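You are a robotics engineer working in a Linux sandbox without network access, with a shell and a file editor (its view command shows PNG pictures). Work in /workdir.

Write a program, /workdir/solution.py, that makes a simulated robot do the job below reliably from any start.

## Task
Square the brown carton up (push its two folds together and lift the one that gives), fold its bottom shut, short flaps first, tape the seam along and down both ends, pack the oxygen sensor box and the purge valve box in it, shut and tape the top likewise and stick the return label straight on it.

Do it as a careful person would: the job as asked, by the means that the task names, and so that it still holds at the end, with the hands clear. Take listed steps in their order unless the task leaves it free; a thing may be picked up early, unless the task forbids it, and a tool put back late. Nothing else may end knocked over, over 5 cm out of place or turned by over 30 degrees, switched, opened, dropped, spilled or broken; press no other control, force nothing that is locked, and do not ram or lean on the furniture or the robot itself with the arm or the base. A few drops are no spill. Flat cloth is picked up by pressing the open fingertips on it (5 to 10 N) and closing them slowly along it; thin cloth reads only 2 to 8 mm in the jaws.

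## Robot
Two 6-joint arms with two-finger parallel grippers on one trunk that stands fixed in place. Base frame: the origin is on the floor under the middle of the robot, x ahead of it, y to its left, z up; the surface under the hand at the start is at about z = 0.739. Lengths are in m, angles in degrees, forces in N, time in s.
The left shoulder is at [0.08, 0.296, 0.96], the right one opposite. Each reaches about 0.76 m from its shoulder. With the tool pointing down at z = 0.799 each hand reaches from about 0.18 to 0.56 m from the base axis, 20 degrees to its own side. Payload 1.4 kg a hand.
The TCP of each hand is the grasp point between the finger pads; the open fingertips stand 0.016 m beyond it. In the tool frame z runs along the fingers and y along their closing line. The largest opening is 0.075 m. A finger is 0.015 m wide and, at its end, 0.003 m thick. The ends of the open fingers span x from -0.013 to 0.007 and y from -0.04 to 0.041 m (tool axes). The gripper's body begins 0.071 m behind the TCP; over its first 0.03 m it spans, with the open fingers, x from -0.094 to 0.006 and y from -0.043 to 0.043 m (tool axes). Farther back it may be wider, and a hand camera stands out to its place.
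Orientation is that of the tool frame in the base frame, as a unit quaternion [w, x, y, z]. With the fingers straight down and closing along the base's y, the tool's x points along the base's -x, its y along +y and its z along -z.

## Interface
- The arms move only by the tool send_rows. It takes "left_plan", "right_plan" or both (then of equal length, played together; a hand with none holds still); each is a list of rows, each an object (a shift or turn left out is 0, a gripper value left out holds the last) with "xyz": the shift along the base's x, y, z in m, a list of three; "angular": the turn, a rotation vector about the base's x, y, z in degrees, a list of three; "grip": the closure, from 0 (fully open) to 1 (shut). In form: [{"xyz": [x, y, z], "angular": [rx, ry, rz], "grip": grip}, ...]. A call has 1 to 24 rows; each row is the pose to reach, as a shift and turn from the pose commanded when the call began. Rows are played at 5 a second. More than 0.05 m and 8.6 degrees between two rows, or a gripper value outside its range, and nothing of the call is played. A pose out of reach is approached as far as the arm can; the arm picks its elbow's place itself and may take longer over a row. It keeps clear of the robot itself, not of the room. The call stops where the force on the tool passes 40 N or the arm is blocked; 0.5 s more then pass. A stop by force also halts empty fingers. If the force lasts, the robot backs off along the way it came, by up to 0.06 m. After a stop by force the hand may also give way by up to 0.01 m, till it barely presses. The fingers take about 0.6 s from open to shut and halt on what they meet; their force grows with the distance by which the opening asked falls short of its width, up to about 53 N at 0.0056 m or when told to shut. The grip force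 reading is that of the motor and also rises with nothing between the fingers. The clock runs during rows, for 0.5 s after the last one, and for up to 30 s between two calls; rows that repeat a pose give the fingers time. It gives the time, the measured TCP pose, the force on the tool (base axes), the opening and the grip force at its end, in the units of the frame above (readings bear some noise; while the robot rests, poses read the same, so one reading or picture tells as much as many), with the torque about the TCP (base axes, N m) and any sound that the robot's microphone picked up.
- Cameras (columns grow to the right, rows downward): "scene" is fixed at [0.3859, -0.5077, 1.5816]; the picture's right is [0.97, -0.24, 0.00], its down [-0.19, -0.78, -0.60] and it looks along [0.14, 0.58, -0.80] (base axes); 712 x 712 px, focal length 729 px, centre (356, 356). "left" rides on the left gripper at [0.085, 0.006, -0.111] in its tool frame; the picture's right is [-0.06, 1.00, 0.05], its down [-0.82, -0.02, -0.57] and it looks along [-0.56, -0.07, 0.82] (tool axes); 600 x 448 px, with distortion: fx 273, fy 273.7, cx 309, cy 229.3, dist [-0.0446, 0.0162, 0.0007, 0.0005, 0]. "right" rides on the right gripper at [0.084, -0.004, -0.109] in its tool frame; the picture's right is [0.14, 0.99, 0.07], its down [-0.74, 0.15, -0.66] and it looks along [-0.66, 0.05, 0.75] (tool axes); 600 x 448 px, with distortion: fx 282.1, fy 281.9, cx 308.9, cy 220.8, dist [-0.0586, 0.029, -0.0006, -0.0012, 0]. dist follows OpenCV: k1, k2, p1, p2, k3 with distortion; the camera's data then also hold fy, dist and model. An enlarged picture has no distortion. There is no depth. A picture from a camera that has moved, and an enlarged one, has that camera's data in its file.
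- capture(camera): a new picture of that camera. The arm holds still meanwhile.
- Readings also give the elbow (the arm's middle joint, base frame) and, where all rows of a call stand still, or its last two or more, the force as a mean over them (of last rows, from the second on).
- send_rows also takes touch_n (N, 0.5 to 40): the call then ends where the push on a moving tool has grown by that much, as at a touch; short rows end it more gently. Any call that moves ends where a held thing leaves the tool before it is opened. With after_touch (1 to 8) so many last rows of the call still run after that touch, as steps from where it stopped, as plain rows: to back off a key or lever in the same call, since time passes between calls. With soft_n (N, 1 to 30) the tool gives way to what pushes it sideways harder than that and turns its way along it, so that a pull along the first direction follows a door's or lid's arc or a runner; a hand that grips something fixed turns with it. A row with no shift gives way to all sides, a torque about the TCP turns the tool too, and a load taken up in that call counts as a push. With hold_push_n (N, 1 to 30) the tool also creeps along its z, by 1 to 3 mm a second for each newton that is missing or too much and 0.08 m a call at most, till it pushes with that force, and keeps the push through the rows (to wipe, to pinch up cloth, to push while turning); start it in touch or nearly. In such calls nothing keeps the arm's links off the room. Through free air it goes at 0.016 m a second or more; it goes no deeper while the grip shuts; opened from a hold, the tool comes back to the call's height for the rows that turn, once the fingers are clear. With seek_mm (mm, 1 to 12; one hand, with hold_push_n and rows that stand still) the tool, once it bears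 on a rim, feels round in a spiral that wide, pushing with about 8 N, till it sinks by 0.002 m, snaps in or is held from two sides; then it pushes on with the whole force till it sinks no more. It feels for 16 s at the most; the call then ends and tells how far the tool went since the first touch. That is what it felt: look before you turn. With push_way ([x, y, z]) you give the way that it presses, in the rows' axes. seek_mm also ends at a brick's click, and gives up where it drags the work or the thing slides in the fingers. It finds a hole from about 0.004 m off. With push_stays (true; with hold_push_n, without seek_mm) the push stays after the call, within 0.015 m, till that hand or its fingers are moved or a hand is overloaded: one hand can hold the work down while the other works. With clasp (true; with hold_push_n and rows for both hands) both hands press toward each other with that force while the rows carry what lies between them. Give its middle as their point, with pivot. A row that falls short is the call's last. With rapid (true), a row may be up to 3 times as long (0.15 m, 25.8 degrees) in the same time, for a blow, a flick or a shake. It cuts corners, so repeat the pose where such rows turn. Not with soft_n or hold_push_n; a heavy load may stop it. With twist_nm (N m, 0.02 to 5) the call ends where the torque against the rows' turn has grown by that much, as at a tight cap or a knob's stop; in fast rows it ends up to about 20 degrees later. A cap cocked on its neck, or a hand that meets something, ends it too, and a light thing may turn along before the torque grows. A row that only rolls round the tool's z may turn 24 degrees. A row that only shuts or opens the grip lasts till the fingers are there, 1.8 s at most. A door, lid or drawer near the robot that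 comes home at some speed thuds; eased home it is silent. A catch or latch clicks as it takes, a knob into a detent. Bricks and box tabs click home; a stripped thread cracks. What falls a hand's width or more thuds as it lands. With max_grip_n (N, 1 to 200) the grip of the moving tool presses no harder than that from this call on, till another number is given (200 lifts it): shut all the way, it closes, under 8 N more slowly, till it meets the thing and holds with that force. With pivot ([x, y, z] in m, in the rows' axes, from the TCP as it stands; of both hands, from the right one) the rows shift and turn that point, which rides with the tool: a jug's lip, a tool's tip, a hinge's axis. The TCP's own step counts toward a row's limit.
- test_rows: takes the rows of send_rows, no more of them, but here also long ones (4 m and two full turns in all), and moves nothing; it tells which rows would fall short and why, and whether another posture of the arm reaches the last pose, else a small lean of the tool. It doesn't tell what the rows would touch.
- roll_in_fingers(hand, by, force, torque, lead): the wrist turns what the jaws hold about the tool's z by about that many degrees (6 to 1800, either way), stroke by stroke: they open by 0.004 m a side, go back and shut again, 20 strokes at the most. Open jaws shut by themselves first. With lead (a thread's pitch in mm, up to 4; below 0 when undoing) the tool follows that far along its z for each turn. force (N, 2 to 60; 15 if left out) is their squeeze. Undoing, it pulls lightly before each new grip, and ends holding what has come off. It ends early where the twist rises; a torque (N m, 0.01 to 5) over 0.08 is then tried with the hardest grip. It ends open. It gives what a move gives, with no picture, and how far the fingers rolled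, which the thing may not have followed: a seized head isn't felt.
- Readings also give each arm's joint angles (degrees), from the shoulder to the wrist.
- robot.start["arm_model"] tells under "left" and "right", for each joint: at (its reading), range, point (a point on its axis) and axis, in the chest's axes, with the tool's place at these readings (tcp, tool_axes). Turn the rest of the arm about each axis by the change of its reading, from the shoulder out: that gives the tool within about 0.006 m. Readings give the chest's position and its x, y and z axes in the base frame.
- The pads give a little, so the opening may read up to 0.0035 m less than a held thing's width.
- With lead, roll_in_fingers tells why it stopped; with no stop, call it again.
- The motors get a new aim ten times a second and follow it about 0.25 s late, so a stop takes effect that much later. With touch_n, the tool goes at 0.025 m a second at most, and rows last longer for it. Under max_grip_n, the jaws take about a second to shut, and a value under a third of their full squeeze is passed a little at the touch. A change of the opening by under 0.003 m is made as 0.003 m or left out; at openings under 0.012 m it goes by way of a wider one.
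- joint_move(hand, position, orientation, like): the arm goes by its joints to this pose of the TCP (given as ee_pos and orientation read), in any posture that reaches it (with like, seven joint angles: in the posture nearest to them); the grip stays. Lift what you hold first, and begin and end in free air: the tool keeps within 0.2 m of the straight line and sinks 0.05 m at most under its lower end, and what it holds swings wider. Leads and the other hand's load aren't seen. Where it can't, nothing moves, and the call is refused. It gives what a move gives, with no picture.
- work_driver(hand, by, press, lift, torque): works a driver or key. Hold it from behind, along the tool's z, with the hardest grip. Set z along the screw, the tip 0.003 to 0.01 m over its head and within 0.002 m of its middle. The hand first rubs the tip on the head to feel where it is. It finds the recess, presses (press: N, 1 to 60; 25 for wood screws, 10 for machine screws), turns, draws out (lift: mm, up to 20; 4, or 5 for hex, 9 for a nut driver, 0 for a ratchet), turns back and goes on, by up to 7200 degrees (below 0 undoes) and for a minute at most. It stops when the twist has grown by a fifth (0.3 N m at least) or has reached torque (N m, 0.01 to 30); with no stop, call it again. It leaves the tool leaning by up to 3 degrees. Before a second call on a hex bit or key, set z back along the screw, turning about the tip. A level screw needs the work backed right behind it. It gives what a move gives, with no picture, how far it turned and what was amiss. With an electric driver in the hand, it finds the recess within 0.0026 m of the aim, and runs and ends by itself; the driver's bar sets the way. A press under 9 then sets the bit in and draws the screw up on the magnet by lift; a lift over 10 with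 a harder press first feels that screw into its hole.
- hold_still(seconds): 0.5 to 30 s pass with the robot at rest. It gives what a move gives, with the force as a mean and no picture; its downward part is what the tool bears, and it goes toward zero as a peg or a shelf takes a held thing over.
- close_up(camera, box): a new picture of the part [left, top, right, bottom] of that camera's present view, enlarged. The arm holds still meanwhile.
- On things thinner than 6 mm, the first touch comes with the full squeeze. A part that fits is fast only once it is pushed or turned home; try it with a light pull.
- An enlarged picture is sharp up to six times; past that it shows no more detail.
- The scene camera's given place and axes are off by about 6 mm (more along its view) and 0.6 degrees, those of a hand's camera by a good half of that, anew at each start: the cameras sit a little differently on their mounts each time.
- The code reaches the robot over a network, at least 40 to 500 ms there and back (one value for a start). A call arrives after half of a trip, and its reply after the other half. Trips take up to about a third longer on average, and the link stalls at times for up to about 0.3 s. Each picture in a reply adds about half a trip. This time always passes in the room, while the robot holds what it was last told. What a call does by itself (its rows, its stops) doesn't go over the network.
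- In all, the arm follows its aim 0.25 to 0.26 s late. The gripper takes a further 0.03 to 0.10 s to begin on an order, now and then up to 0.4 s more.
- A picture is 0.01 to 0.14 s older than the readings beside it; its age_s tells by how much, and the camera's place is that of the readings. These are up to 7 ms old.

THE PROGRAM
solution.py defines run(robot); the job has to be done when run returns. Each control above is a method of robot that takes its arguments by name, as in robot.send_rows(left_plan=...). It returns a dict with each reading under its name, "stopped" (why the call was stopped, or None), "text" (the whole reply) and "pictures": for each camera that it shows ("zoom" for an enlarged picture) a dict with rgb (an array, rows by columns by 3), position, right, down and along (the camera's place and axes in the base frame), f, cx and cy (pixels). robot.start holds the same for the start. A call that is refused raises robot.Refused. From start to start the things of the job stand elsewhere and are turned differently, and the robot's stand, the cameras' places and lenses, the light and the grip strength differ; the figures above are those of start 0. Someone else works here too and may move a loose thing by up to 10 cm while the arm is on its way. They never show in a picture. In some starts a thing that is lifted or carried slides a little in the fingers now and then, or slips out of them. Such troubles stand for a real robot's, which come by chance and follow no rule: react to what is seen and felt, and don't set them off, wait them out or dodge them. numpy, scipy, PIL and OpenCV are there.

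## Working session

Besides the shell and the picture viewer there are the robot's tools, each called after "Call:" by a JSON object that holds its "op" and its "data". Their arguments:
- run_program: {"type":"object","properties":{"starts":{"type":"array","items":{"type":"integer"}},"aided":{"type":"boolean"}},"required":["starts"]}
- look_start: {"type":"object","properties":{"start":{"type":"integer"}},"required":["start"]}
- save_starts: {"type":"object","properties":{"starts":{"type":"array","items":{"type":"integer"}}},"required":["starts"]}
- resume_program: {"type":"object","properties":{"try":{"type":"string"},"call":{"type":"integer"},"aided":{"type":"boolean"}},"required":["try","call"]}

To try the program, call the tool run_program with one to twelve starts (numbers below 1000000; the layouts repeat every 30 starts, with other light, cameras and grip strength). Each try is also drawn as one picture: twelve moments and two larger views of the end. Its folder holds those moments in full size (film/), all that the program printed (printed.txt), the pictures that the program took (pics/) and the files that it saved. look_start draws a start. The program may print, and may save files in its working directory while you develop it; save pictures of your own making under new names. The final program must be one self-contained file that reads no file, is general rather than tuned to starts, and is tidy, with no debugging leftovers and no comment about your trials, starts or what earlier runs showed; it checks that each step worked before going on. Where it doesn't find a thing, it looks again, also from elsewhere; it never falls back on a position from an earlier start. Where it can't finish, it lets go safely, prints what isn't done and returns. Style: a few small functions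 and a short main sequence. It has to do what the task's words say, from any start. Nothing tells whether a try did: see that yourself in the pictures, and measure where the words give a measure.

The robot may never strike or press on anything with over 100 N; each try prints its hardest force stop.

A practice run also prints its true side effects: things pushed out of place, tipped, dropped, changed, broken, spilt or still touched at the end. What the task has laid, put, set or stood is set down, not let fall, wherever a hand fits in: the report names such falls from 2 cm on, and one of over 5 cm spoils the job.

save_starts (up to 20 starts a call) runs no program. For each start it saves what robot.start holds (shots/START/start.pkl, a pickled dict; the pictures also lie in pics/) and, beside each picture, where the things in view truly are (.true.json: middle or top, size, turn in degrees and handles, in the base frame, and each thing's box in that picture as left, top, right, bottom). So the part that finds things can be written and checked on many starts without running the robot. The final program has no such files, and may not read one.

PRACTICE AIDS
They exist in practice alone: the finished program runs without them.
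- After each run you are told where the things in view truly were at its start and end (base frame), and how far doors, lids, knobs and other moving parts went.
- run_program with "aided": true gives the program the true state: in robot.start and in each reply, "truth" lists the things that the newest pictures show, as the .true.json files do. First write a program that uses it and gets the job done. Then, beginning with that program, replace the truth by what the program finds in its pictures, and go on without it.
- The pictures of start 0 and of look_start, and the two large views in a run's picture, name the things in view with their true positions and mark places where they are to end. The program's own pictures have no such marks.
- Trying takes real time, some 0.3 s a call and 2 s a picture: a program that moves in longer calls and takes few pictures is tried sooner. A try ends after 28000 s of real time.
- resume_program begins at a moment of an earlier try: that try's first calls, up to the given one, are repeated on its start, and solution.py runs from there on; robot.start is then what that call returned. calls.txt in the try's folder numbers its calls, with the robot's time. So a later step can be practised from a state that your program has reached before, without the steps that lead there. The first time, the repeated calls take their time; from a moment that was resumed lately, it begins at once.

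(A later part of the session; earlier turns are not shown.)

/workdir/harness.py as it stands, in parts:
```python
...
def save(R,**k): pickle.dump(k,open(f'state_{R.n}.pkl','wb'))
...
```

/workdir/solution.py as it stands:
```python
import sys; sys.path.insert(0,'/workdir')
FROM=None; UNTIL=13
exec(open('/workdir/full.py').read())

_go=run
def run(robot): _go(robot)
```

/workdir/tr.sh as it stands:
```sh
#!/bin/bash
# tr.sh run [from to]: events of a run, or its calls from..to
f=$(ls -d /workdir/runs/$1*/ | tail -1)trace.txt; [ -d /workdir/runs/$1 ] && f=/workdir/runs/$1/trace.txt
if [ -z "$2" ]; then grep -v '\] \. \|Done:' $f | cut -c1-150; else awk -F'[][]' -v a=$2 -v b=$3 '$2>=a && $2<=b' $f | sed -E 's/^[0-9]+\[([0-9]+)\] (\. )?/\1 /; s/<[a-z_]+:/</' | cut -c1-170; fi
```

View /workdir/tmp/s.png

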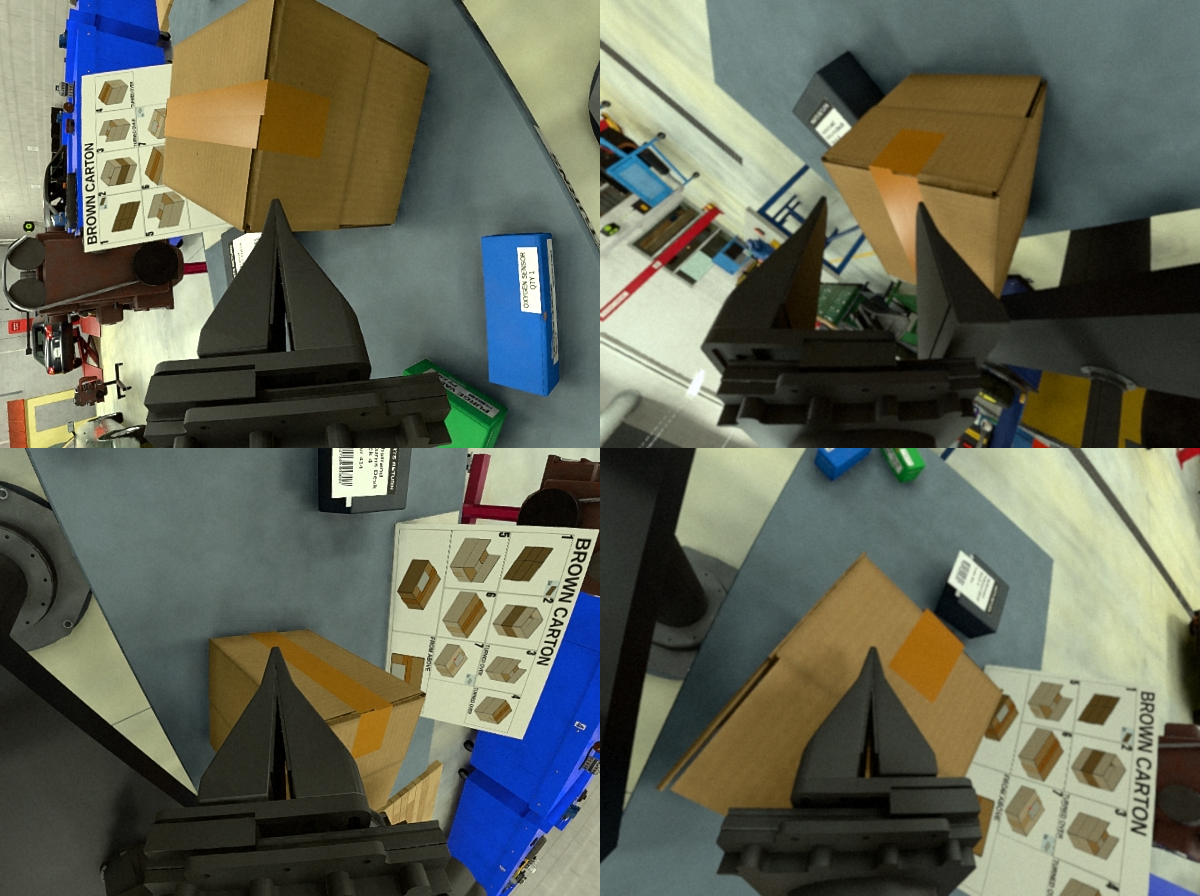

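```bash
cd /workdir && ls && cat go.sh && cat src/h_turn.py
```

```text
__pycache__
addlay.py
build.sh
cache
costs.py
dev.py
dry.py
dry.sh
ed.py
exp.py
full.py
go.sh
gy.py
harness.py
lg.py
mkstep.py
off.py
op.sh
pics
plan.py
runs
seen.py
sheet.py
shots
solution.py
src
start0
tmp
tr.sh
v.sh
whole.py
wy.py
xp.py
#!/bin/bash
# go.sh UNTIL [run step]
F=None; [ -n "$2" ] && F="('$2',$3)" && python3 -c "import pickle;print('call',pickle.load(open('/workdir/runs/$2/step_$3.pkl','rb'))[0])"
printf "import sys; sys.path.insert(0,'/workdir')\nFROM=$F; UNTIL=$1\nexec(open('/workdir/full.py').read())\n$4\n_go=run\ndef run(robot): _go(robot)\n" > /workdir/solution.py


# -------------------------------------------------------- turning the carton

SCOOP = 18.0


def slickness(T, push):
    """0 where the shut fingers press that way with the rubber edge of one pad."""
    along, across, straight = (push @ T[:, :3, :3]).T
    return (along / 0.55) ** 4 + np.maximum(0, 1 - abs(across) / 0.3) ** 2 + (1 - straight)


def lead_carton(bench, pin, *legs):
    """Takes the carton between two fingertips, on a line through `pin`, and leads it through lists of frames."""
    arms, frames = bench.arms, np.array(sum(legs, [bench.carton.frame]))
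    scenes = [(bench.blocks(bench.carton.moved(frame)),) for frame in frames]
    inward = {hand: SIDE[hand] * frames[:, :3, 0] for hand in HANDS}

    def plan(hand):
        def wish(T, k):
            backed_off = risk(hand, shifted(T, -0.03 * inward[hand][k]), []) if k in (0, len(frames) - 1) else 0
            return slickness(T, inward[hand][k]) + np.maximum(0, backed_off - 0.5)

        return plan_stroke(hand, apply(frames, pin - SIDE[hand] * (LONG / 2 + BOARD + 0.002) * X), scenes, wish, 25)

    def tips_at(k, gap=0.0):
        return {hand: shifted(paths[hand][k], -gap * inward[hand][k]) for hand in HANDS}

    paths = {hand: plan(hand) for hand in HANDS}
    for hand, T in tips_at(0, 0.02).items():
        bench.go(hand, T, 1)
    arms.move(0.05, **tips_at(0))
    done = 0
    for count in (1, *map(len, legs)):
        done += count
        arms.move(0.08, push={hand: 8 * inward[hand][done - 1] for hand in HANDS},
                  **{hand: paths[hand][done - count:done] for hand in HANDS})
        if (arms["right"].tip() - arms["left"].tip()) @ inward["left"][done - 1] < LONG - 0.008:
            break
    arms.move(**tips_at(done - 1))
    arms.move(0.08, **tips_at(done - 1, 0.03))
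    bench.carton = bench.carton.moved(frames[done - 1]).at_height(bench.level)
    bench.see_carton(*bench.carton.tumbled())


def shift_carton(bench, goal):
    lead_carton(bench, np.zeros(3), [blend(bench.carton.frame, goal, share) for share in (0.25, 0.5, 0.75, 1)])


def roll_carton(bench):
    """Lifts the carton beside its middle, so that it swings by a quarter turn, and sets it down."""
    middle = bench.carton.balance()
    *rising, end = (bench.carton.tipped(angle, middle).frame for angle in (-27, -54, -90))
    lead_carton(bench, middle + 0.058 * end[2, :3], rising + [shifted(end, 0.06 * Z)], [end])


def plan_pinch(bench, goal):
    """Poses that scoop up the edge of the lying carton's upper flap and tip the carton over its far edge."""
    carton, edge = bench.carton, vec(0, -DEEP / 2 - FLAP, (SHORT + BOARD) / 2)
    end, heel = carton.moved(goal), -edge - FLAP * sind(carton.flaps[4]) * Y
    _, ahead, below = carton.balance() - edge - 0.028 * Y
    raised, leant = carton.tipped(-angle_of(ahead, -below), edge), end.tipped(32, heel)
    carried = [carton.moved(blend(raised.frame, leant.frame, share)).at_height(bench.level + 0.03)
               for share in (0, 0.5, 1)]
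    stages = [carton.tipped(-SCOOP, edge), raised, *carried, leant, end.tipped(16, heel), end]
    scenes = [bench.blocks(stage) for stage in [carton] + stages + [end]]

    def poses(x):
        axes = rot(Z, x[..., 0]) @ aim(Y, X) @ rot(Z, 180 * (x[..., 1] > 0))
        path = [stage.frame @ fingertip(edge + vec(x[..., 2], 0.028, 0), axes) for stage in stages]
        first = shifted(path[0], apply(carton.frame, edge) - apply(stages[0].frame, edge))
        return [first, *path, path[-1] @ pose(-0.05 / cosd(x[..., :1]) * Z)]

    def cost(x):
        return (x[:, 0] / 150) ** 2 + (x[:, 2] / 0.06) ** 2 + sum(
            risk("left", T, blocks, None, 0.03, (), 24) for T, blocks in zip(poses(x), scenes))

    return poses(search(cost, (-65, -1, -0.03), (65, 1, 0.03), 80, 5))


def stand_on_end(bench, goal):
    """Stands the lying carton up, with the end that faces the robot on top."""
    arms, carton = bench.arms, bench.carton
    if carton.stands():
        return
    path = plan_pinch(bench, goal)
    slope = carton.frame[:3, :3] @ rot(X, -SCOOP)
    ready = shifted(path[0], 0.014 * slope[:, 2])
    bench.withdraw("right")
    bench.go("left", shifted(ready, -0.05 * slope[:, 1]), 0.35)
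    arms.move(0.08, left=[ready, shifted(ready, 0.025 * Z)])
    arms.move(0.08, grips=dict(left=1), left=shifted(path[0], 0.06 * Z))
    arms.move(0.1, 30, left=path[1:6])
    arms.move(0.08, 25, left=path[6:-1] + [shifted(path[-2], 0.022 * Z)] * 6 + [path[-2]])
    arms.grip("left", 0.6)
    arms.move(left=path[-1])
    bench.carton = carton.moved(goal)
    bench.see_carton(carton)
    if not bench.carton.stands():
        raise Failed("the carton does not stand on its end")


def turn_over(bench):
    """Lays the carton on its side and then stands it on its bottom."""
    if bench.carton.is_shut():
        bench.carton = bench.carton.reversed()
    for _ in range(7):
        if bench.carton.stands() or close_to(bench.carton.frame, bench.spots.lying, 0.025, 10):
            return stand_on_end(bench, bench.spots.packing)
        if bench.carton.frame[2, 2] > 0.9:
            shift_carton(bench, bench.spots.lying)
        else:
            roll_carton(bench)
    raise Failed("the carton could not be turned over")
```

```bash
cd /workdir && ./tr.sh 138_start63 330 352
```

```text
330 go:144<170 off -3 -1 0, 0 0 0 op 88 fl 90 96 90 97 | 0 0 -1 F 1 0 1 ; -1 -1 -1 F 1 -1 0 
332 go:144<170 off -3 -1 0, 0 0 0 op 88 fl 90 96 90 97 | -1 -1 0 F 2 0 -1 ; -120 -7 5 F -2 -1 -1 
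333 go:144<170 off -3 -1 0, 0 0 0 op 88 fl 90 96 90 97 | -1 -1 0 F 1 -1 0 ; 1 -1 -1 F 1 -1 0 
334 ! Done: shutting and taping the bottom
334 STEP turning the carton over
335 go:144<32 off -3 -1 0, 0 0 0 op 92 fl 2 0 0 0 | 33 52 -8 F 1 1 2 ; 1 -1 -1 F -1 0 0 
336 go:144<32 off -3 -1 0, 0 0 0 op 92 fl 2 0 0 0 | 0 1 -2 F 1 1 2 ; 1 -1 -1 F -2 -1 -1 
337 go:144<32 off -3 -1 0, 0 0 0 op 92 fl 2 0 0 0 | 0 1 -2 F 0 1 2 ; -23 -33 44 F 2 -1 0 
338 go:144<32 off -3 -1 0, 0 0 0 op 92 fl 2 0 0 0 | 0 1 -2 F 0 1 1 ; -1 0 0 F -4 2 0 
339 lead_carton:33<55 off -3 -1 0, 0 0 0 op 92 fl 2 0 0 0 | -1 -1 0 F -1 1 -1 ; -1 -1 0 F 3 -3 -1 
340 lead_carton:37<55 off -3 -2 0, 0 0 0 op 92 fl 1 0 0 0 | 1 -3 2 F -6 8 0 ; -3 2 0 F 9 -8 -1 
341 lead_carton:37<55 off 2 11 12, -50 67 7 op 92 fl 1 0 0 0 | 1 -2 2 F -4 3 -3 ; -5 2 -7 F 1 -4 0 
342 lead_carton:37<55 off 0 3 -39, 60 -67 -1 op 88 fl 90 96 90 96 | 3 -4 7 F -5 6 3 ; -1 1 1 F 2 -5 1 
343 lead_carton:41<55 off 3 -1 -48, -58 69 3 op 92 fl 1 0 0 0 | 2 -2 1 F 0 0 0 ; 0 1 0 F 2 -2 1 
344 lead_carton:42<55 off 8 -36 -48, 62 -65 9 op 88 fl 90 95 90 95 | 2 -1 0 F 3 -2 -2 ; -1 0 0 F -5 3 1 
345 go:144<170 off -2 -45 1, 0 0 11 op 92 fl 1 0 0 0 | -1 -12 0 F 0 -2 1 ; -1 0 0 F -4 3 2 
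346 go:144<170 off -2 -45 1, 0 0 11 op 92 fl 1 0 0 0 | -1 -1 -1 F -1 0 0 ; -1 0 0 F -4 3 1 
347 go:144<170 off -63 -151 36, -59 -66 16 op 92 fl 1 2 0 1 | -1 -1 -1 F -1 3 -2 ; 1 0 2 F 3 -3 2 
350 go:144<170 off -63 -151 36, -59 -66 16 op 92 fl 1 2 0 1 | 1 -2 0 F -4 2 -2 ; 1 0 1 F 2 -1 0 
351 go:144<170 off -63 -151 36, -59 -66 16 op 92 fl 1 2 0 1 | 1 -2 0 F -2 2 -2 ; -46 9 -87 F 0 0 -1 
352 go:144<170 off -64 -151 36, -59 -66 16 op 92 fl 1 2 0 1 | 1 -2 0 F -2 1 -1 ; -1 -1 -1 F 0 0 -1 
```

```bash
cd /workdir && cat src/b_arm.py src/f_plan.py && cat full.py
```

```text
# ---------------------------------------------------------------- kinematics

SIDE = {"left": 1.0, "right": -1.0}
OTHER = {"left": "right", "right": "left"}
SHOULDER_AHEAD, UPPER_ARM, FOREARM, WRIST_LINK = 0.02, 0.264, vec(0.245, 0, 0.06), 0.074
WRIST_TO_TCP = vec(0.044, 0, 0.1663)
FINGER_END = vec(0, 0, 0.016)
TOOL_AT_ZERO = np.column_stack([-Z, Y, X])
JOINT_AXES = (Z, Y, Y, Y, -Z, X)
JOINT_LOW, JOINT_HIGH = vec(-148, -88, 2, -88, -88, -118), vec(173, 118, 175, 88, 88, 118)
LINK_MASSES = ((1, 1.4, (0, 0, 0.13)), (2, 1.0, (0.12, 0, 0.05)), (3, 0.45, (0.06, 0, 0.03)),
               (4, 0.4, (0.03, 0, 0)), (6, 0.65, (-0.03, 0, -0.09)))
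JOINT_STIFFNESS = np.radians(vec(78, 78, 78, 10.5, 10.5, 10.5))


def arm_foot(hand):
    return vec(0.06, 0.3 * SIDE[hand], 0.96)


def link_frames(hand, q):
    """Frames at the six joints and at the TCP; q is counted alike on both arms."""
    frames = [pose(arm_foot(hand))]
    shifts = (0 * X, SHOULDER_AHEAD * X, UPPER_ARM * Z, FOREARM, WRIST_LINK * X, 0 * X)
    for shift, axis, angle in zip(shifts, JOINT_AXES, np.moveaxis(q - vec(0, 0, 90, 0, 0, 0), -1, 0)):
        frames.append(frames[-1] @ pose(shift, rot(axis, angle)))
    return frames[1:] + [frames[-1] @ pose(TOOL_AT_ZERO @ WRIST_TO_TCP, TOOL_AT_ZERO)]


def tool_pose(hand, q):
    return link_frames(hand, q)[-1]


def solve_joints(hand, T):
    """Joint angles for a tool pose, and the degrees left to the nearest limit (below 0: out of reach)."""
    wrist = apply(T, -WRIST_TO_TCP) - arm_foot(hand)
    yaw = heading(wrist)
    R = rot(Z, -yaw) @ T[..., :3, :3] @ TOOL_AT_ZERO.T
    pitch = wrap(angle_of(-R[..., 2, 0], R[..., 0, 0]) - 60) + 60
    swing = -np.degrees(np.arcsin(np.clip(R[..., 1, 0], -1, 1)))
    roll = angle_of(-R[..., 1, 2], R[..., 1, 1])
    out = length(wrist[..., :2]) - SHOULDER_AHEAD - WRIST_LINK * cosd(pitch)
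    up = wrist[..., 2] + WRIST_LINK * sind(pitch)
    span, fore = np.hypot(out, up), length(FOREARM)
    bend = np.degrees(np.arccos(np.clip((span ** 2 - UPPER_ARM ** 2 - fore ** 2) / (2 * UPPER_ARM * fore), -1, 1)))
    lean = angle_of(out, up) - angle_of(fore * sind(bend), UPPER_ARM + fore * cosd(bend))
    elbow = bend + angle_of(FOREARM[2], FOREARM[0])
    q = vec(yaw, lean, elbow, pitch + 90 - lean - elbow, swing, roll)
    return q, np.minimum(np.minimum(q - JOINT_LOW, JOINT_HIGH - q).min(-1), (UPPER_ARM + fore - 0.002 - span) * 500)


def within_reach(hand, T):
    """The pose itself, or the nearest one that keeps the joints off their limits."""
    q, spare = solve_joints(hand, T)
    if spare >= 1:
        return T
    low, high = np.maximum(JOINT_LOW + 1.5, vec(-180, -180, 29, -180, -180, -180)), JOINT_HIGH - 1.5

    def miss(joints):
        return difference(tool_pose(hand, joints), T) * vec(1000, 1000, 1000, 0.5, 0.5, 0.5)

    return tool_pose(hand, least_squares(miss, np.clip(q, low + 1, high - 1), bounds=(low, high), xtol=1e-4).x)


def joint_torques(frames, point, force, link=5):
    """What a force at a point of a link does to the joints before it."""
    axes = np.array([F[:3, :3] @ axis for F, axis in zip(frames, JOINT_AXES)])
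    levers = point - np.array([F[:3, 3] for F in frames[:6]])
    return np.sum(np.cross(levers, force) * axes, axis=1) * (np.arange(6) <= link)


def weight_torques(frames):
    return sum(joint_torques(frames, apply(frames[link], at), -9.81 * mass * Z, link) for link, mass, at in LINK_MASSES)


def joint_give(load, way):
    """Degrees by which the links lie off their motors: they sag under load and have some play."""
    return (vec(0.04, 0.045, 0.01, 0.2, 0.25, 0.6) * load + vec(0, 0, 0, 0.08, 0.15, 0.03) * np.tanh(load / 0.05)
            - vec(0.18, 0.04, 0, 0, 0.04, 0.03) * way)


def joint_lag(load, way):
    """Degrees by which friction keeps the motors behind their aim."""
    return way * (vec(0.25, 0.23, 0.48, 0.18, 0.44, 0.4) + vec(0, 0.055, 0, 0.22, 0, 0) * abs(load)) \
        - vec(0, 0.018, 0.008, 0, 0, 0) * load


def read_pose(reply, hand):
    w, x, y, z = reply[hand + "_orientation"]
    return pose(reply[hand + "_ee_pos"], Rotation.from_quat([x, y, z, w]).as_matrix())


def camera_pose(picture):
    axes = np.column_stack([picture[axis] for axis in ("right", "down", "along")])
    return pose(picture["position"], Rotation.from_matrix(axes).as_matrix())


# -------------------------------------------------------------------- motion

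def too_long(step):
    return length(step[:3]) > 0.0495 or length(step[3:]) > 8.55


class Arm:
    """What is known of one arm: its errors, where it is meant to be and what it was told."""

    def __init__(self, hand, reply):
        self.hand, self.zero, self.eye, self.stand = hand, np.zeros(6), np.eye(4), np.eye(4)
        self.way, self.push = np.zeros(6), np.zeros(3)
        self.told = self.goal = read_pose(reply, hand)
        self.mount, self.cast, self.unsure = np.eye(4), np.zeros(3, np.float32), False
        self.carry()
        self.note(reply)

    def carry(self, weight=0.0, middle=FINGER_END, end=FINGER_END, balls=()):
        """Tells what the hand holds, in the tool's frame: its weight, its working end and its shape."""
        self.weight, self.middle, self.end, self.held = weight, middle, end, balls

    def burden(self, frames):
        return joint_torques(frames, apply(frames[6], self.middle), -self.weight * Z) \
            + joint_torques(frames, apply(frames[6], self.end), -self.push)

    def note(self, reply):
        self.read = read_pose(reply, self.hand)
        self.force, self.width = np.array(reply[self.hand + "_wrist_force"]), reply[self.hand + "_grip_width"]

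    def joints(self):
        """The links' true angles, but for the errors of their zeros."""
        q = solve_joints(self.hand, self.read)[0]
        frames = link_frames(self.hand, q)
        return q + joint_give(weight_torques(frames) + self.burden(frames), self.way)

    def at(self):
        return self.stand @ tool_pose(self.hand, self.joints() + self.zero)

    def as_read(self, T):
        return tool_pose(self.hand, solve_joints(self.hand, inv(self.stand) @ T)[0] - self.zero)

    def tip(self):
        return apply(self.at(), self.end)

    def lag(self):
        return apply(self.goal, self.end) - self.tip()

    def give(self, force):
        """How far the working end yields to a force."""
        frames = link_frames(self.hand, self.joints())
        levers = np.array([joint_torques(frames, apply(frames[6], self.end), axis) for axis in (X, Y, Z)])
        return levers @ np.radians(force @ levers / JOINT_STIFFNESS)

    def order_for(self, T, push):
        """The pose to ask for, so that the hand truly gets to T and pushes with that force there."""
        q, before = (solve_joints(self.hand, within_reach(self.hand, inv(self.stand) @ place))[0]
                     for place in (T, self.goal))
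        frames = link_frames(self.hand, q)
        self.way = np.clip(self.way + (q - before) / 0.12, -1, 1)
        self.goal, self.push = T, push
        burden = self.burden(frames)
        load = weight_torques(frames) + burden
        motors = q - self.zero - joint_give(load, self.way) + joint_lag(load, self.way) - burden / JOINT_STIFFNESS
        return within_reach(self.hand, tool_pose(self.hand, motors))


class Arms(dict):
    """Moves the hands through true poses in the base frame."""

    def __init__(self, robot):
        super().__init__({hand: Arm(hand, robot.start) for hand in HANDS})
        self.robot = robot

    def play(self, waiting, grips, options):
        """Sends rows of ordered poses, in as many calls as it takes."""
        hands = list(waiting[0])
        while waiting:
            origin = {hand: self[hand].told for hand in hands}
            plans, last = {hand: [] for hand in hands}, {hand: np.zeros(6) for hand in hands}
            while waiting and all(len(plans[hand]) < 24 and length(last[hand][3:]) < 160 for hand in hands):
                row = {hand: difference(T, origin[hand]) for hand, T in waiting[0].items()}
                if any(too_long(row[hand] - last[hand]) for hand in hands):
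                    waiting.insert(0, {hand: blend(self[hand].told, T, 0.5) for hand, T in waiting[0].items()})
                    continue
                for hand, T in waiting.pop(0).items():
                    self[hand].told, last[hand] = T, row[hand]
                    closure = {"grip": float(grips[hand])} if grips and hand in grips else {}
                    plans[hand].append({"xyz": row[hand][:3].tolist(), "angular": row[hand][3:].tolist(), **closure})
            self.reply = self.robot.send_rows(**{hand + "_plan": rows for hand, rows in plans.items()}, **options)
            before = {hand: arm.read for hand, arm in self.items()}
            for arm in self.values():
                arm.note(self.reply)
            stopped = self.reply["stopped"] or ("out of reach" if "out of reach" in self.reply["text"] else None)
            if stopped:
                for hand in HANDS if self.reply["stopped"] else hands:
                    arm = self[hand]
                    arm.told, arm.push = arm.read if hand in hands else before[hand], np.zeros(3)
                    arm.goal, arm.unsure = arm.at(), True
                raise (Slipped if "left the tool" in stopped else Stopped)(stopped.split(";")[0])

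    def move(self, speed=0.15, spin=38.0, grips=None, push=None, left=None, right=None, **options):
        """Moves one hand or both through poses, in straight lines and in step with each other."""
        goals = {hand: [goal] if isinstance(goal, np.ndarray) else list(goal)
                 for hand, goal in zip(HANDS, (left, right)) if goal is not None}
        paths = {hand: [self[hand].goal] for hand in goals}
        for k in range(max(len(goal) for goal in goals.values())):
            legs = {hand: (paths[hand][-1], goal[min(k, len(goal) - 1)]) for hand, goal in goals.items()}
            gaps = [difference(B, A) for A, B in legs.values()]
            seconds = max(max(length(gap[:3]) / speed, length(gap[3:]) / spin) for gap in gaps)
            steps = max(1, int(np.ceil(5 * seconds - 1e-6)))
            for hand, (A, B) in legs.items():
                paths[hand] += [blend(A, B, (i + 1) / steps) for i in range(steps)]
        orders = {}
        for hand, path in paths.items():
            forces = np.linspace(self[hand].push, (push or {}).get(hand, np.zeros(3)), len(path))
            orders[hand] = [self[hand].order_for(T, force) for T, force in zip(path[1:], forces[1:])]
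        self.play([dict(zip(orders, row)) for row in zip(*orders.values())], grips, options)

    def settle(self, hand):
        """In free air: takes out the offset that a stop may have left between the orders and the arm."""
        arm = self[hand]
        miss = difference(arm.at(), arm.goal)
        if arm.unsure:
            arm.unsure = False
            arm.told = pose(arm.told[:3, 3] + miss[:3], from_turn(miss[3:]) @ arm.told[:3, :3])
            self.move(**{hand: [arm.goal] * 2})

    def swing(self, grips=None, **goals):
        """Goes to poses through free air, turning all joints evenly."""
        ends = {hand: [solve_joints(hand, T)[0] for T in (self[hand].goal, goal)] for hand, goal in goals.items()}
        steps = max(2, int(max(np.abs(b - a).max() for a, b in ends.values()) / 20) + 1)
        self.move(0.22, 40, grips, **{
            hand: [tool_pose(hand, a + (b - a) * i / steps) for i in range(1, steps)] + [goals[hand]]
            for hand, (a, b) in ends.items()})

    def press(self, **forces):
        self.move(push=forces, **{hand: [self[hand].goal] * 3 for hand in forces})

    def grip(self, hand, closure, **options):
        self.play([{hand: self[hand].told}], {hand: closure}, options)
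        return self[hand].width


# ------------------------------------------------------------------ planning

FINGER_BALLS = ((0, 0.011, 0.003), (0.001, -0.001, 0.005), (-0.013, -0.001, 0.005),
                (0, -0.015, 0.006), (-0.013, -0.015, 0.006), (-0.026, -0.015, 0.006),
                (-0.002, -0.03, 0.009), (-0.021, -0.03, 0.009), (-0.04, -0.03, 0.009),
                (-0.006, -0.05, 0.014), (-0.035, -0.05, 0.014), (-0.064, -0.05, 0.014))
LINK_BALLS = {6: [(x, y, -0.074, 0.02) for x in (-0.012, -0.044, -0.076) for y in (-0.029, 0, 0.029)]
              + [(-0.044, 0, z, 0.033) for z in (-0.11, -0.14, -0.172)]
              + [(x, 0, -0.122, 0.01) for x in (0, 0.02, 0.04, 0.06)] + [(0.088, 0, -0.119, 0.022)],
              3: [(0.074, 0, 0.07, 0.038), (0.03, 0, 0.05, 0.035), (0, 0, 0, 0.045)],
              2: [(x, 0, 0.06, 0.04) for x in (0.06, 0.11, 0.16, 0.2)] + [(0, 0, 0, 0.1)],
              1: [(0, 0, z, 0.05) for z in (0.12, 0.2)]}
TRUNK = [(pose(0.88 * Z), vec(0.15, 0.42, 0.04)), (pose(0.87 * Z), vec(0.163, 0.42, 0.02)),
         (pose(0.45 * Z), vec(0.08, 0.08, 0.45))]
ARM_GAP, HAND_BALLS = 0.01, 2 * len(FINGER_BALLS) + len(LINK_BALLS[6])


def arm_balls(hand, q, width, held=()):
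    """The arm as balls: their middles and radii. The fingers' come first, from their ends on."""
    frames = link_frames(hand, q)
    fingers = [(x, side * (width / 2 + 0.8 * r), z, r) for x, z, r in FINGER_BALLS for side in (-1, 1)]
    groups = [(6, fingers)] + list(LINK_BALLS.items()) + [(6, held)] * (len(held) > 0)
    middles = [spread_out(frames[link], np.array(balls)[:, :3]) for link, balls in groups]
    return np.concatenate(middles, axis=-2), np.concatenate([np.array(balls)[:, 3] for _, balls in groups])


def gaps(middles, radii, blocks, balls=None):
    """How far each ball is from the nearest of the blocks and of the other balls."""
    points = middles.reshape(-1, 3).T.astype(np.float32)
    nearest = np.ones(points.shape[1], np.float32)
    for T, half in blocks:
        back = inv(T).astype(np.float32)
        out = abs(back[:3, :3] @ points + back[:3, 3:]) - half.astype(np.float32)[:, None]
        nearest = np.minimum(nearest, np.sqrt(np.sum(np.maximum(out, 0) ** 2, 0)) + np.minimum(out.max(0), 0))
    if balls is not None:
        others, sizes = (a[balls[1] > 0.008].astype(np.float32) for a in balls)
        squares = np.sum(others ** 2, 1)[:, None] - 2 * others @ points + np.sum(points ** 2, 0)
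        nearest = np.minimum(nearest, np.min(np.sqrt(abs(squares)) - sizes[:, None], 0) - ARM_GAP)
    return nearest.reshape(middles.shape[:-1]) - radii


def risk(hand, T, blocks, balls=None, width=0.0, held=(), touching=6, margin=0.0):
    """0 for poses that are well within reach and clear; 1 where a joint is at its limit or the arm touches."""
    q, spare = solve_joints(hand, T)
    middles, radii = arm_balls(hand, q, width, held)
    to_shoulder = length(middles - arm_foot(hand) - 0.03 * Z) - radii - 0.08 + (np.arange(len(radii)) >= HAND_BALLS)
    room = np.minimum(gaps(middles, radii, blocks + TRUNK, balls) - margin, to_shoulder)
    lack = np.maximum(0, 1 - room / np.clip(radii, 0.005, 0.022))[..., touching:]
    strain = np.sum(lack ** 2, -1) + (q[..., 5] / 100) ** 2
    return np.maximum(0, 1.3 - spare / 10) ** 2 + lack.max(-1) ** 2 + 0.02 * strain


def leaning(lean_x, lean_y, roll):
    """Tool axes: fingers down and camera toward the robot, rolled, then the fingers' ends swung along x and y."""
    return from_turn(vec(lean_y, -lean_x, 0)) @ rot(Z, roll) @ aim(-Z, -X)


def fingertip(point, R):
    return pose(point - R @ FINGER_END, R)


def smoothest(options, costs, turn):
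    """One of the orientations for each step, so that their costs and the turns between them add up to the least."""
    total, routes = costs[0], np.arange(len(costs[0]))[:, None]
    for before, now, cost in zip(options, options[1:], costs[1:]):
        sums = total + (3 - now.reshape(-1, 9) @ before.reshape(-1, 9).T) / np.radians(turn) ** 2
        total, routes = cost + sums.min(1), np.c_[routes[sums.argmin(1)], np.arange(len(cost))]
    return [option[k] for option, k in zip(options, routes[total.argmin()])]


def plan_stroke(hand, points, scenes, wish, turn=60):
    """Poses that lead the shut fingertips along points, clear of the blocks and balls that `scenes` has for each."""
    dice = np.random.default_rng(0)
    options = [leaning(*dice.uniform((-40, -90, -170), (100, 90, 170), (1500, 3)).T)] * len(points)
    for scatter in (16, 10, 6, 3, 0):
        stops = [fingertip(point, option) for point, option in zip(points, options)]
        costs = [risk(hand, T, *scene) + wish(T, k) for k, (T, scene) in enumerate(zip(stops, scenes))]
        best = smoothest(options, costs, turn)
        nudges = from_turn(np.r_[np.zeros((1, 3)), dice.normal(size=(200, 3)) * scatter])
        options = [nudges @ R for R in best]
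    return [fingertip(point, R) for point, R in zip(points, best)]


def plan_way(hand, start, goal, blocks, balls, width, held=()):
    """Poses that lead through free air from one pose to another."""
    a, b = solve_joints(hand, start)[0], solve_joints(hand, goal)[0]
    even = np.linspace(0, 1, int(np.clip(abs(b - a).max() / 4, 10, 26)))[1:-1, None]
    shares = even - 0.08 * np.sin(2 * np.pi * even)

    def way(x):
        bow = (x * abs(x) * vec(40, 45, 45, 45, 45, 45, 15, 18, 18, 20, 20, 20))[..., None, :]
        detour = np.sin(np.pi * even) * bow[..., :6] + np.sin(2 * np.pi * even) * bow[..., 6:]
        return tool_pose(hand, a + shares * (b - a) + detour)

    def risks(T):
        return risk(hand, T, blocks, balls, width, held, 0, 0.015 * np.sin(np.pi * even))

    def cost(x):
        T = way(x)
        ends = np.broadcast_to([start[:3, 3], goal[:3, 3]], (len(x), 2, 3))
        strides = length(np.diff(np.concatenate([ends[:, :1], T[..., :3, 3], ends[:, 1:]], 1), axis=1))
        return length(risks(T)) + 0.12 * np.sum(x ** 4, 1) + 4 * np.sum(strides ** 2, 1)

    T = way(np.zeros(12))
    if risks(T).max() > 0.25:
        T = way(search(cost, -np.ones(12), np.ones(12), 100, 8))
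    return list(T) + [goal]
# development wrapper for whole runs; exec'd by solution.py after FROM, UNTIL are set
import harness,dev,time,pickle,traceback,builtins,glob,shutil
harness.load(globals()); _NAMES=NAMES; exec(open('/workdir/exp.py').read()); TRUE=NAMES; NAMES=_NAMES
TRACE=open('trace.txt','a'); DEV['step']=0
def tr(*a): builtins.print(f"{DEV['step']}[{harness.LOG[0].n}]",*a,file=TRACE,flush=True)
def print(*a):
    tr('!',*a)
    if str(a[0]).startswith(('Trouble','Stopped')): builtins.print(f"{DEV['step']}[{harness.LOG[0].n}]",' '.join(map(str,a))[:70])
harness.print=lambda *a:tr('!',*a)
exec(open('/workdir/costs.py').read())
def ints(a): return ' '.join('%d'%x for x in np.round(a))
def carton_state(guess=False):
    R=DEV['R']
    try:
        e=DEV['B'].carton; t=canon(Carton(*harness.true_carton(R,globals(),None)),e); d=difference(t.frame,e.frame)
        return f"off {ints(d[:3]*1000)}, {ints(d[3:])} op {t.opening:.0f} fl {ints(t.flaps[:4])}"+(f" / {e.opening:.0f} fl {ints(e.flaps[:4])}" if guess else '')
    except Exception as x: return f"at {ints(1000*e.frame[:3,3])} {heading(e.frame[:3,0]):.0f} op {e.opening:.0f} fl {ints(e.flaps)}" if guess else ''
def thing_off(k,frame):
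    R=DEV['R']; t=R.truth and R.fresh.get(TRUE[k])
    if not t: return ''
    d=inv(frame)@R.mem['W']@pose(t['centre'],rot(Z,t['yaw']+90*(k=='label'))); return f"{k} off {ints(1000*d[:3,3])}, {wrap(heading(d[:3,0]),180):.0f} tilt {t['tilt']}"
def caller():
    f=sys._getframe(); out=[]
    while f:
        n=f.f_code.co_filename
        if '/src/' in n and not n.endswith('b_arm.py') and f.f_code.co_name not in('<lambda>','<listcomp>','attempt','run'): out.append(f'{f.f_code.co_name}:{f.f_lineno}')
        f=f.f_back
    return '<'.join(out[:2])
def each_call(name,r):
    if 'B' not in DEV or name in('capture','close_up'): return
    B=DEV['B']; A=B.arms
    tr('.',caller(),carton_state(),'|',' ; '.join(ints(1000*(a.tip()-apply(a.goal,a.end)))+' F '+ints(a.force) for h in HANDS for a in [noted(A[h],r)]),
       *[thing_off(k,noted(A[h],r).at()@inv(g)) for h,(k,g) in B.loads.items()],r.get('heard',''))
def noted(a,r): b=Arm.__new__(Arm); b.__dict__.update(a.__dict__); b.note(r); return b
def after(cls,name,then):
    f=getattr(cls,name)
    def g(*a,**k): r=f(*a,**k); then(r,*a); return r
    setattr(cls,name,g)
def begun(r,B,*a):
    R=DEV['R']; DEV['B']=B; dev.saveviews(sys._getframe(2).f_locals['views'],R.truth)
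    if R.truth:
        c=R.truth['brown carton']; R.mem['C']=C=B.carton.front(); R.mem['W']=C@inv(pose([*c['centre'][:2],c['foot_top_z'][0]],rot(Z,harness.true_yaw(R))))
        tr('calibrated',(1000*(C[:3,3]-[*c['centre'][:2],c['foot_top_z'][0]])).round(),turn_of(R.mem['W'][:3,:3]).round(1))
after(Bench,'__init__',begun)
after(Bench,'find',lambda r,B,k,*a:tr('found',k,'%.2f'%DEV['share'],thing_off(k,B.things[k][0])))
after(Bench,'see_carton',lambda r,B,*a:tr('seen %.2f'%DEV['share'],carton_state(True)))
after(View,'__init__',lambda r,s,*a:'B' in DEV and pickle.dump(({k:x for k,x in s.__dict__.items() if k not in('tones','maps')},plain(DEV['B']),DEV['R'].truth and DEV['R'].fresh),open(f"view_{DEV['R'].n}.pkl",'wb')))
def shares(f):
    def g(*a,**k):
        r=f(*a,**k); n=DEV['R'].n,f,isinstance(a[1],str) and a[1]; DEV['share']=max(r[0],DEV['share']) if DEV.get('at')==n else r[0]; DEV['at']=n; return r
    return g
match_thing,match_carton=shares(match_thing),shares(match_carton)
def peek(*names):
    def f(r,A,*a):
        c=caller()
        if c.startswith(names): DEV['R'].capture(camera='scene'); tr('peek',c,carton_state(),*[ints(1000*-A[h].lag())+' F '+ints(A[h].force)+' ;' for h in HANDS])
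    after(type(DEV['B'].arms),'play',f)
def plain(B): return {k:(v.__dict__ if k in('carton','spots') else v) for k,v in B.__dict__.items() if k!='arms'}
def revive(d,A):
    B=Bench.__new__(Bench); B.__dict__.update(d); B.arms=A; B.carton=Carton(**d['carton']); B.spots=Spots.__new__(Spots); B.spots.__dict__.update(d.get('spots',{})); return B
_run,_attempt=run,attempt
def attempt(B,step):
    k=DEV['step']=DEV.get('next',FROM[1] if FROM else 0); DEV['next']=k+1
    pickle.dump((DEV['R'].n,plain(B),{h:a.__dict__ for h,a in B.arms.items()}),open(f'step_{k}.pkl','wb')); tr('STEP',ALL[k][0])
    _attempt(B,step)
    pickle.dump((DEV['R'].n,plain(B),{h:a.__dict__ for h,a in B.arms.items()}),open(f'step_{k+1}.pkl','wb'))
ALL=STEPS; STEPS=ALL[FROM[1] if FROM else 0:UNTIL]
def run(robot):
    global survey,Arms
    t0=time.time(); shutil.copytree('/workdir/src','src',dirs_exist_ok=True)
    if FROM:
        n,d,arms=pickle.load(open(f'/workdir/runs/{FROM[0]}/step_{FROM[1]}.pkl','rb')); R,A=harness.begin(robot,globals(),FROM[0],n)
        for h in A: A[h].__dict__.update(arms[h]); A[h].note(R.start)
        B=DEV['B']=revive(d,A); survey=lambda arms:B
    else: R,A=harness.begin(robot,globals())
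    DEV['R']=R; Arms=lambda robot:A; R.hook=each_call
    try:
        if FROM and 'prepare' in globals(): prepare(B)
        _run(R)
    except Exception: tr('!',traceback.format_exc()); builtins.print(traceback.format_exc()[-300:])
    builtins.print('calls',R.n,'%.0f s real'%(time.time()-t0))
```

```bash
cd /workdir && ./go.sh 7 138_start63 6 "def prepare(B):\n    peek('lead_carton')"
```

```text
call 334
```

Call:
{"op": "resume_program", "data": {"try": "138_start63", "call": 334, "aided": true}}

```text
start 63: the program ran to its end; ended at 889 s after 54 calls; force stops 0; side effects: none; picture: runs/139_start63/film.png
truly, at the start (base frame, m): brown carton middle [0.403, -0.101, 0.739], turned -103.0 degrees; oxygen sensor box middle [0.353, 0.163, 0.755], turned -123.0 degrees; brown carton inside top [0.359, -0.091, 0.826], turned -103.0 degrees; purge valve box middle [0.474, 0.072, 0.758], turned -15.0 degrees; return label middle [0.609, -0.046, 0.812], turned -111.0 degrees; brown carton left bottom flap middle [0.323, -0.046, 0.746], turned to 0.0 degrees (shut 90.0, open 0.0); brown carton back bottom flap middle [0.274, -0.246, 0.749], turned to 0.0 degrees (shut 90.0, open 0.0); brown carton front bottom flap middle [0.311, -0.08, 0.739], turned to 0.0 degrees (shut 90.0, open 0.0); brown carton left wall middle [0.41, -0.066, 0.746], turned to 2.0 degrees (shut 90.0, open 0.0); brown carton back wall middle [0.365, -0.266, 0.749], turned to 178.0 degrees (shut 90.0, open 0.0); brown carton right bottom flap middle [0.27, -0.281, 0.742], turned to -0.0 degrees (shut 90.0, open 0.0); brown carton right wall middle [0.357, -0.301, 0.742], turned to 2.0 degrees (shut 90.0, open 0.0); brown carton left top flap middle [0.498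, -0.086, 0.746], turned to 0.0 degrees (shut 90.0, open 0.0); brown carton back top flap middle [0.457, -0.287, 0.749], turned to 0.0 degrees (shut 90.0, open 0.0); brown carton front top flap middle [0.494, -0.121, 0.739], turned to 0.0 degrees (shut 90.0, open 0.0); brown carton right top flap middle [0.445, -0.32, 0.742], turned to -0.0 degrees (shut 90.0, open 0.0)
truly, at the end (base frame, m): brown carton middle [0.474, -0.004, 0.79], turned -64.0 degrees; oxygen sensor box middle [0.353, 0.163, 0.755], turned -123.0 degrees; brown carton inside top [0.396, -0.042, 0.745], turned -64.0 degrees; purge valve box middle [0.464, 0.215, 0.758], turned -51.0 degrees; return label middle [0.609, -0.046, 0.812], turned -111.0 degrees; brown carton right top flap middle [0.451, -0.154, 0.88], turned to 0.0 degrees (shut 90.0, open 0.0); brown carton back top flap middle [0.321, -0.084, 0.884], turned to 1.1 degrees (shut 90.0, open 0.0); brown carton left top flap middle [0.343, 0.065, 0.88], turned to -0.0 degrees (shut 90.0, open 0.0); brown carton right wall middle [0.451, -0.154, 0.79], turned to 88.3 degrees (shut 90.0, open 0.0); brown carton back wall middle [0.321, -0.085, 0.79], turned to 91.7 degrees (shut 90.0, open 0.0); brown carton left wall middle [0.343, 0.065, 0.79], turned to 88.3 degrees (shut 90.0, open 0.0); red tape gun middle [0.337, -0.714, 0.766], turned 15.0 degrees; brown carton right bottom flap middle [0.431, -0.115, 0.746], turned to 93.8 degrees (shut 90.0, open 0.0); brown carton back bottom flap middle [0.359, -0.066, 0.739], turned to 90.4 degrees (shut 90.0, open 0.0)
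truly, parts that move: brown carton left bottom flap turns from 90 (shut) to 0 (open) degrees: 0 at the start, 0 to 164.2 on the way, 93.8 at the end; brown carton back bottom flap turns from 90 (shut) to 0 (open) degrees: 0 at the start, -6.9 to 90.5 on the way, 90.4 at the end; brown carton front bottom flap turns from 90 (shut) to 0 (open) degrees: 0 at the start, -4.1 to 90.5 on the way, 90.4 at the end; brown carton left wall turns from 90 (shut) to 0 (open) degrees: 2 at the start, 2 to 135 on the way, 88.3 at the end; brown carton back wall turns from 90 (shut) to 0 (open) degrees: 178 at the start, 45 to 178 on the way, 91.7 at the end; brown carton right bottom flap turns from 90 (shut) to 0 (open) degrees: -0 at the start, -0 to 160.8 on the way, 93.8 at the end; brown carton right wall turns from 90 (shut) to 0 (open) degrees: 2 at the start, 2 to 135 on the way, 88.3 at the end; brown carton left top flap turns from 90 (shut) to 0 (open) degrees: 0 at the start, 0 to 0 on the way, -0 at the end
calls 388 133 s real
```

```bash
cd /workdir && grep -n "peek" runs/139_start63/trace.txt | head -20; ls runs/139_start63/pics | head -30
```

```text
7:6[340] peek lead_carton:33<roll_carton:55 off -3 -1 0, 0 0 0 op 92 fl 2 0 0 0 -1 -1 0 F -3 1 2 ; -2 -1 -2 F 3 -2 -2 ;
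9:6[342] peek lead_carton:37<roll_carton:55 off -4 -2 0, 0 0 1 op 92 fl 1 0 0 0 1 -3 3 F -6 7 -2 ; -3 2 -1 F 4 -6 0 ;
11:6[344] peek lead_carton:37<roll_carton:55 off -1 10 11, -52 70 8 op 92 fl 1 0 0 0 1 -1 2 F -4 5 -2 ; -5 2 -7 F -1 -3 -1 ;
13:6[346] peek lead_carton:37<roll_carton:55 off 1 4 -39, 60 -67 -1 op 88 fl 90 96 90 96 4 -4 8 F -4 4 2 ; -1 1 1 F 0 -2 2 ;
15:6[348] peek lead_carton:41<roll_carton:55 off 3 0 -48, 58 -69 3 op 88 fl 90 96 90 96 2 -3 0 F 1 -1 1 ; 1 0 -1 F 2 -2 0 ;
17:6[350] peek lead_carton:42<roll_carton:55 off 3 0 -48, 58 -69 3 op 88 fl 90 96 90 95 2 -2 0 F 2 -2 0 ; 0 -1 1 F -6 4 2 ;
27:6[361] peek lead_carton:33<shift_carton:48 off -1 0 0, 0 0 0 op 92 fl 1 0 0 0 1 -1 -1 F 0 2 2 ; -1 -1 -1 F 0 0 0 ;
29:6[363] peek lead_carton:37<shift_carton:48 off 4 5 0, 0 0 -4 op 92 fl 1 0 0 0 3 -1 0 F -7 7 0 ; -3 2 1 F 8 -8 0 ;
31:6[365] peek lead_carton:37<shift_carton:48 off 20 17 0, 0 0 -37 op 92 fl 1 0 0 0 -8 -6 -1 F -2 5 0 ; 0 4 0 F 5 -9 -4 ;
33:6[367] peek lead_carton:41<shift_carton:48 off 20 17 0, 0 0 -37 op 92 fl 1 0 0 0 -3 -2 -3 F -3 -1 1 ; -1 1 -1 F 0 0 -1 ;
35:6[369] peek lead_carton:42<shift_carton:48 off 20 17 0, 0 0 -37 op 92 fl 1 0 0 0 0 0 -1 F 2 0 -2 ; -1 -1 0 F -3 2 2 ;
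380_right.json
380_right.png
387_scene.json
387_scene.png
389_scene.json
389_scene.png
391_scene.json
391_scene.png
393_scene.json
393_scene.png
395_scene.json
395_scene.png
397_scene.json
397_scene.png
401_left.json
401_left.png
402_right.json
402_right.png
408_scene.json
408_scene.png
410_scene.json
410_scene.png
412_scene.json
412_scene.png
414_scene.json
414_scene.png
416_scene.json
416_scene.png
420_left.json
420_left.png
```

```bash
cd /workdir && cat sheet.py | head -30; python3 - <<'E'
from PIL import Image
fs=[f'runs/139_start63/pics/{n}_scene.png' for n in (387,391,395,397)]
ims=[Image.open(f).crop((130,130,530,530)).resize((640,640),Image.LANCZOS) for f in fs]
S=Image.new('RGB',(1280,1280))
for i,m in enumerate(ims): S.paste(m,(640*(i%2),640*(i//2)))
S.save('tmp/s.png')
E
```

```text
import sys
from PIL import Image, ImageDraw
def sheet(files,out,cols=3,w=None,label=True):
    ims=[Image.open(f).convert('RGB') for f in files]
    if w: ims=[i.resize((w,int(i.height*w/i.width)),Image.LANCZOS) for i in ims]
    W=max(i.width for i in ims);H=max(i.height for i in ims)
    rows=(len(ims)+cols-1)//cols
    S=Image.new('RGB',(W*min(cols,len(ims)),H*rows))
    for k,i in enumerate(ims):
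        if label:
            d=ImageDraw.Draw(i); d.rectangle([0,0,110,12],fill=(0,0,0)); d.text((2,0),files[k].split('/')[-1][:-4],fill=(255,255,0))
        S.paste(i,(W*(k%cols),H*(k//cols)))
    S.save(out)
if __name__=='__main__':
    sheet(sys.argv[3:],'tmp/s.png',int(sys.argv[1]),int(sys.argv[2]) or None)
```

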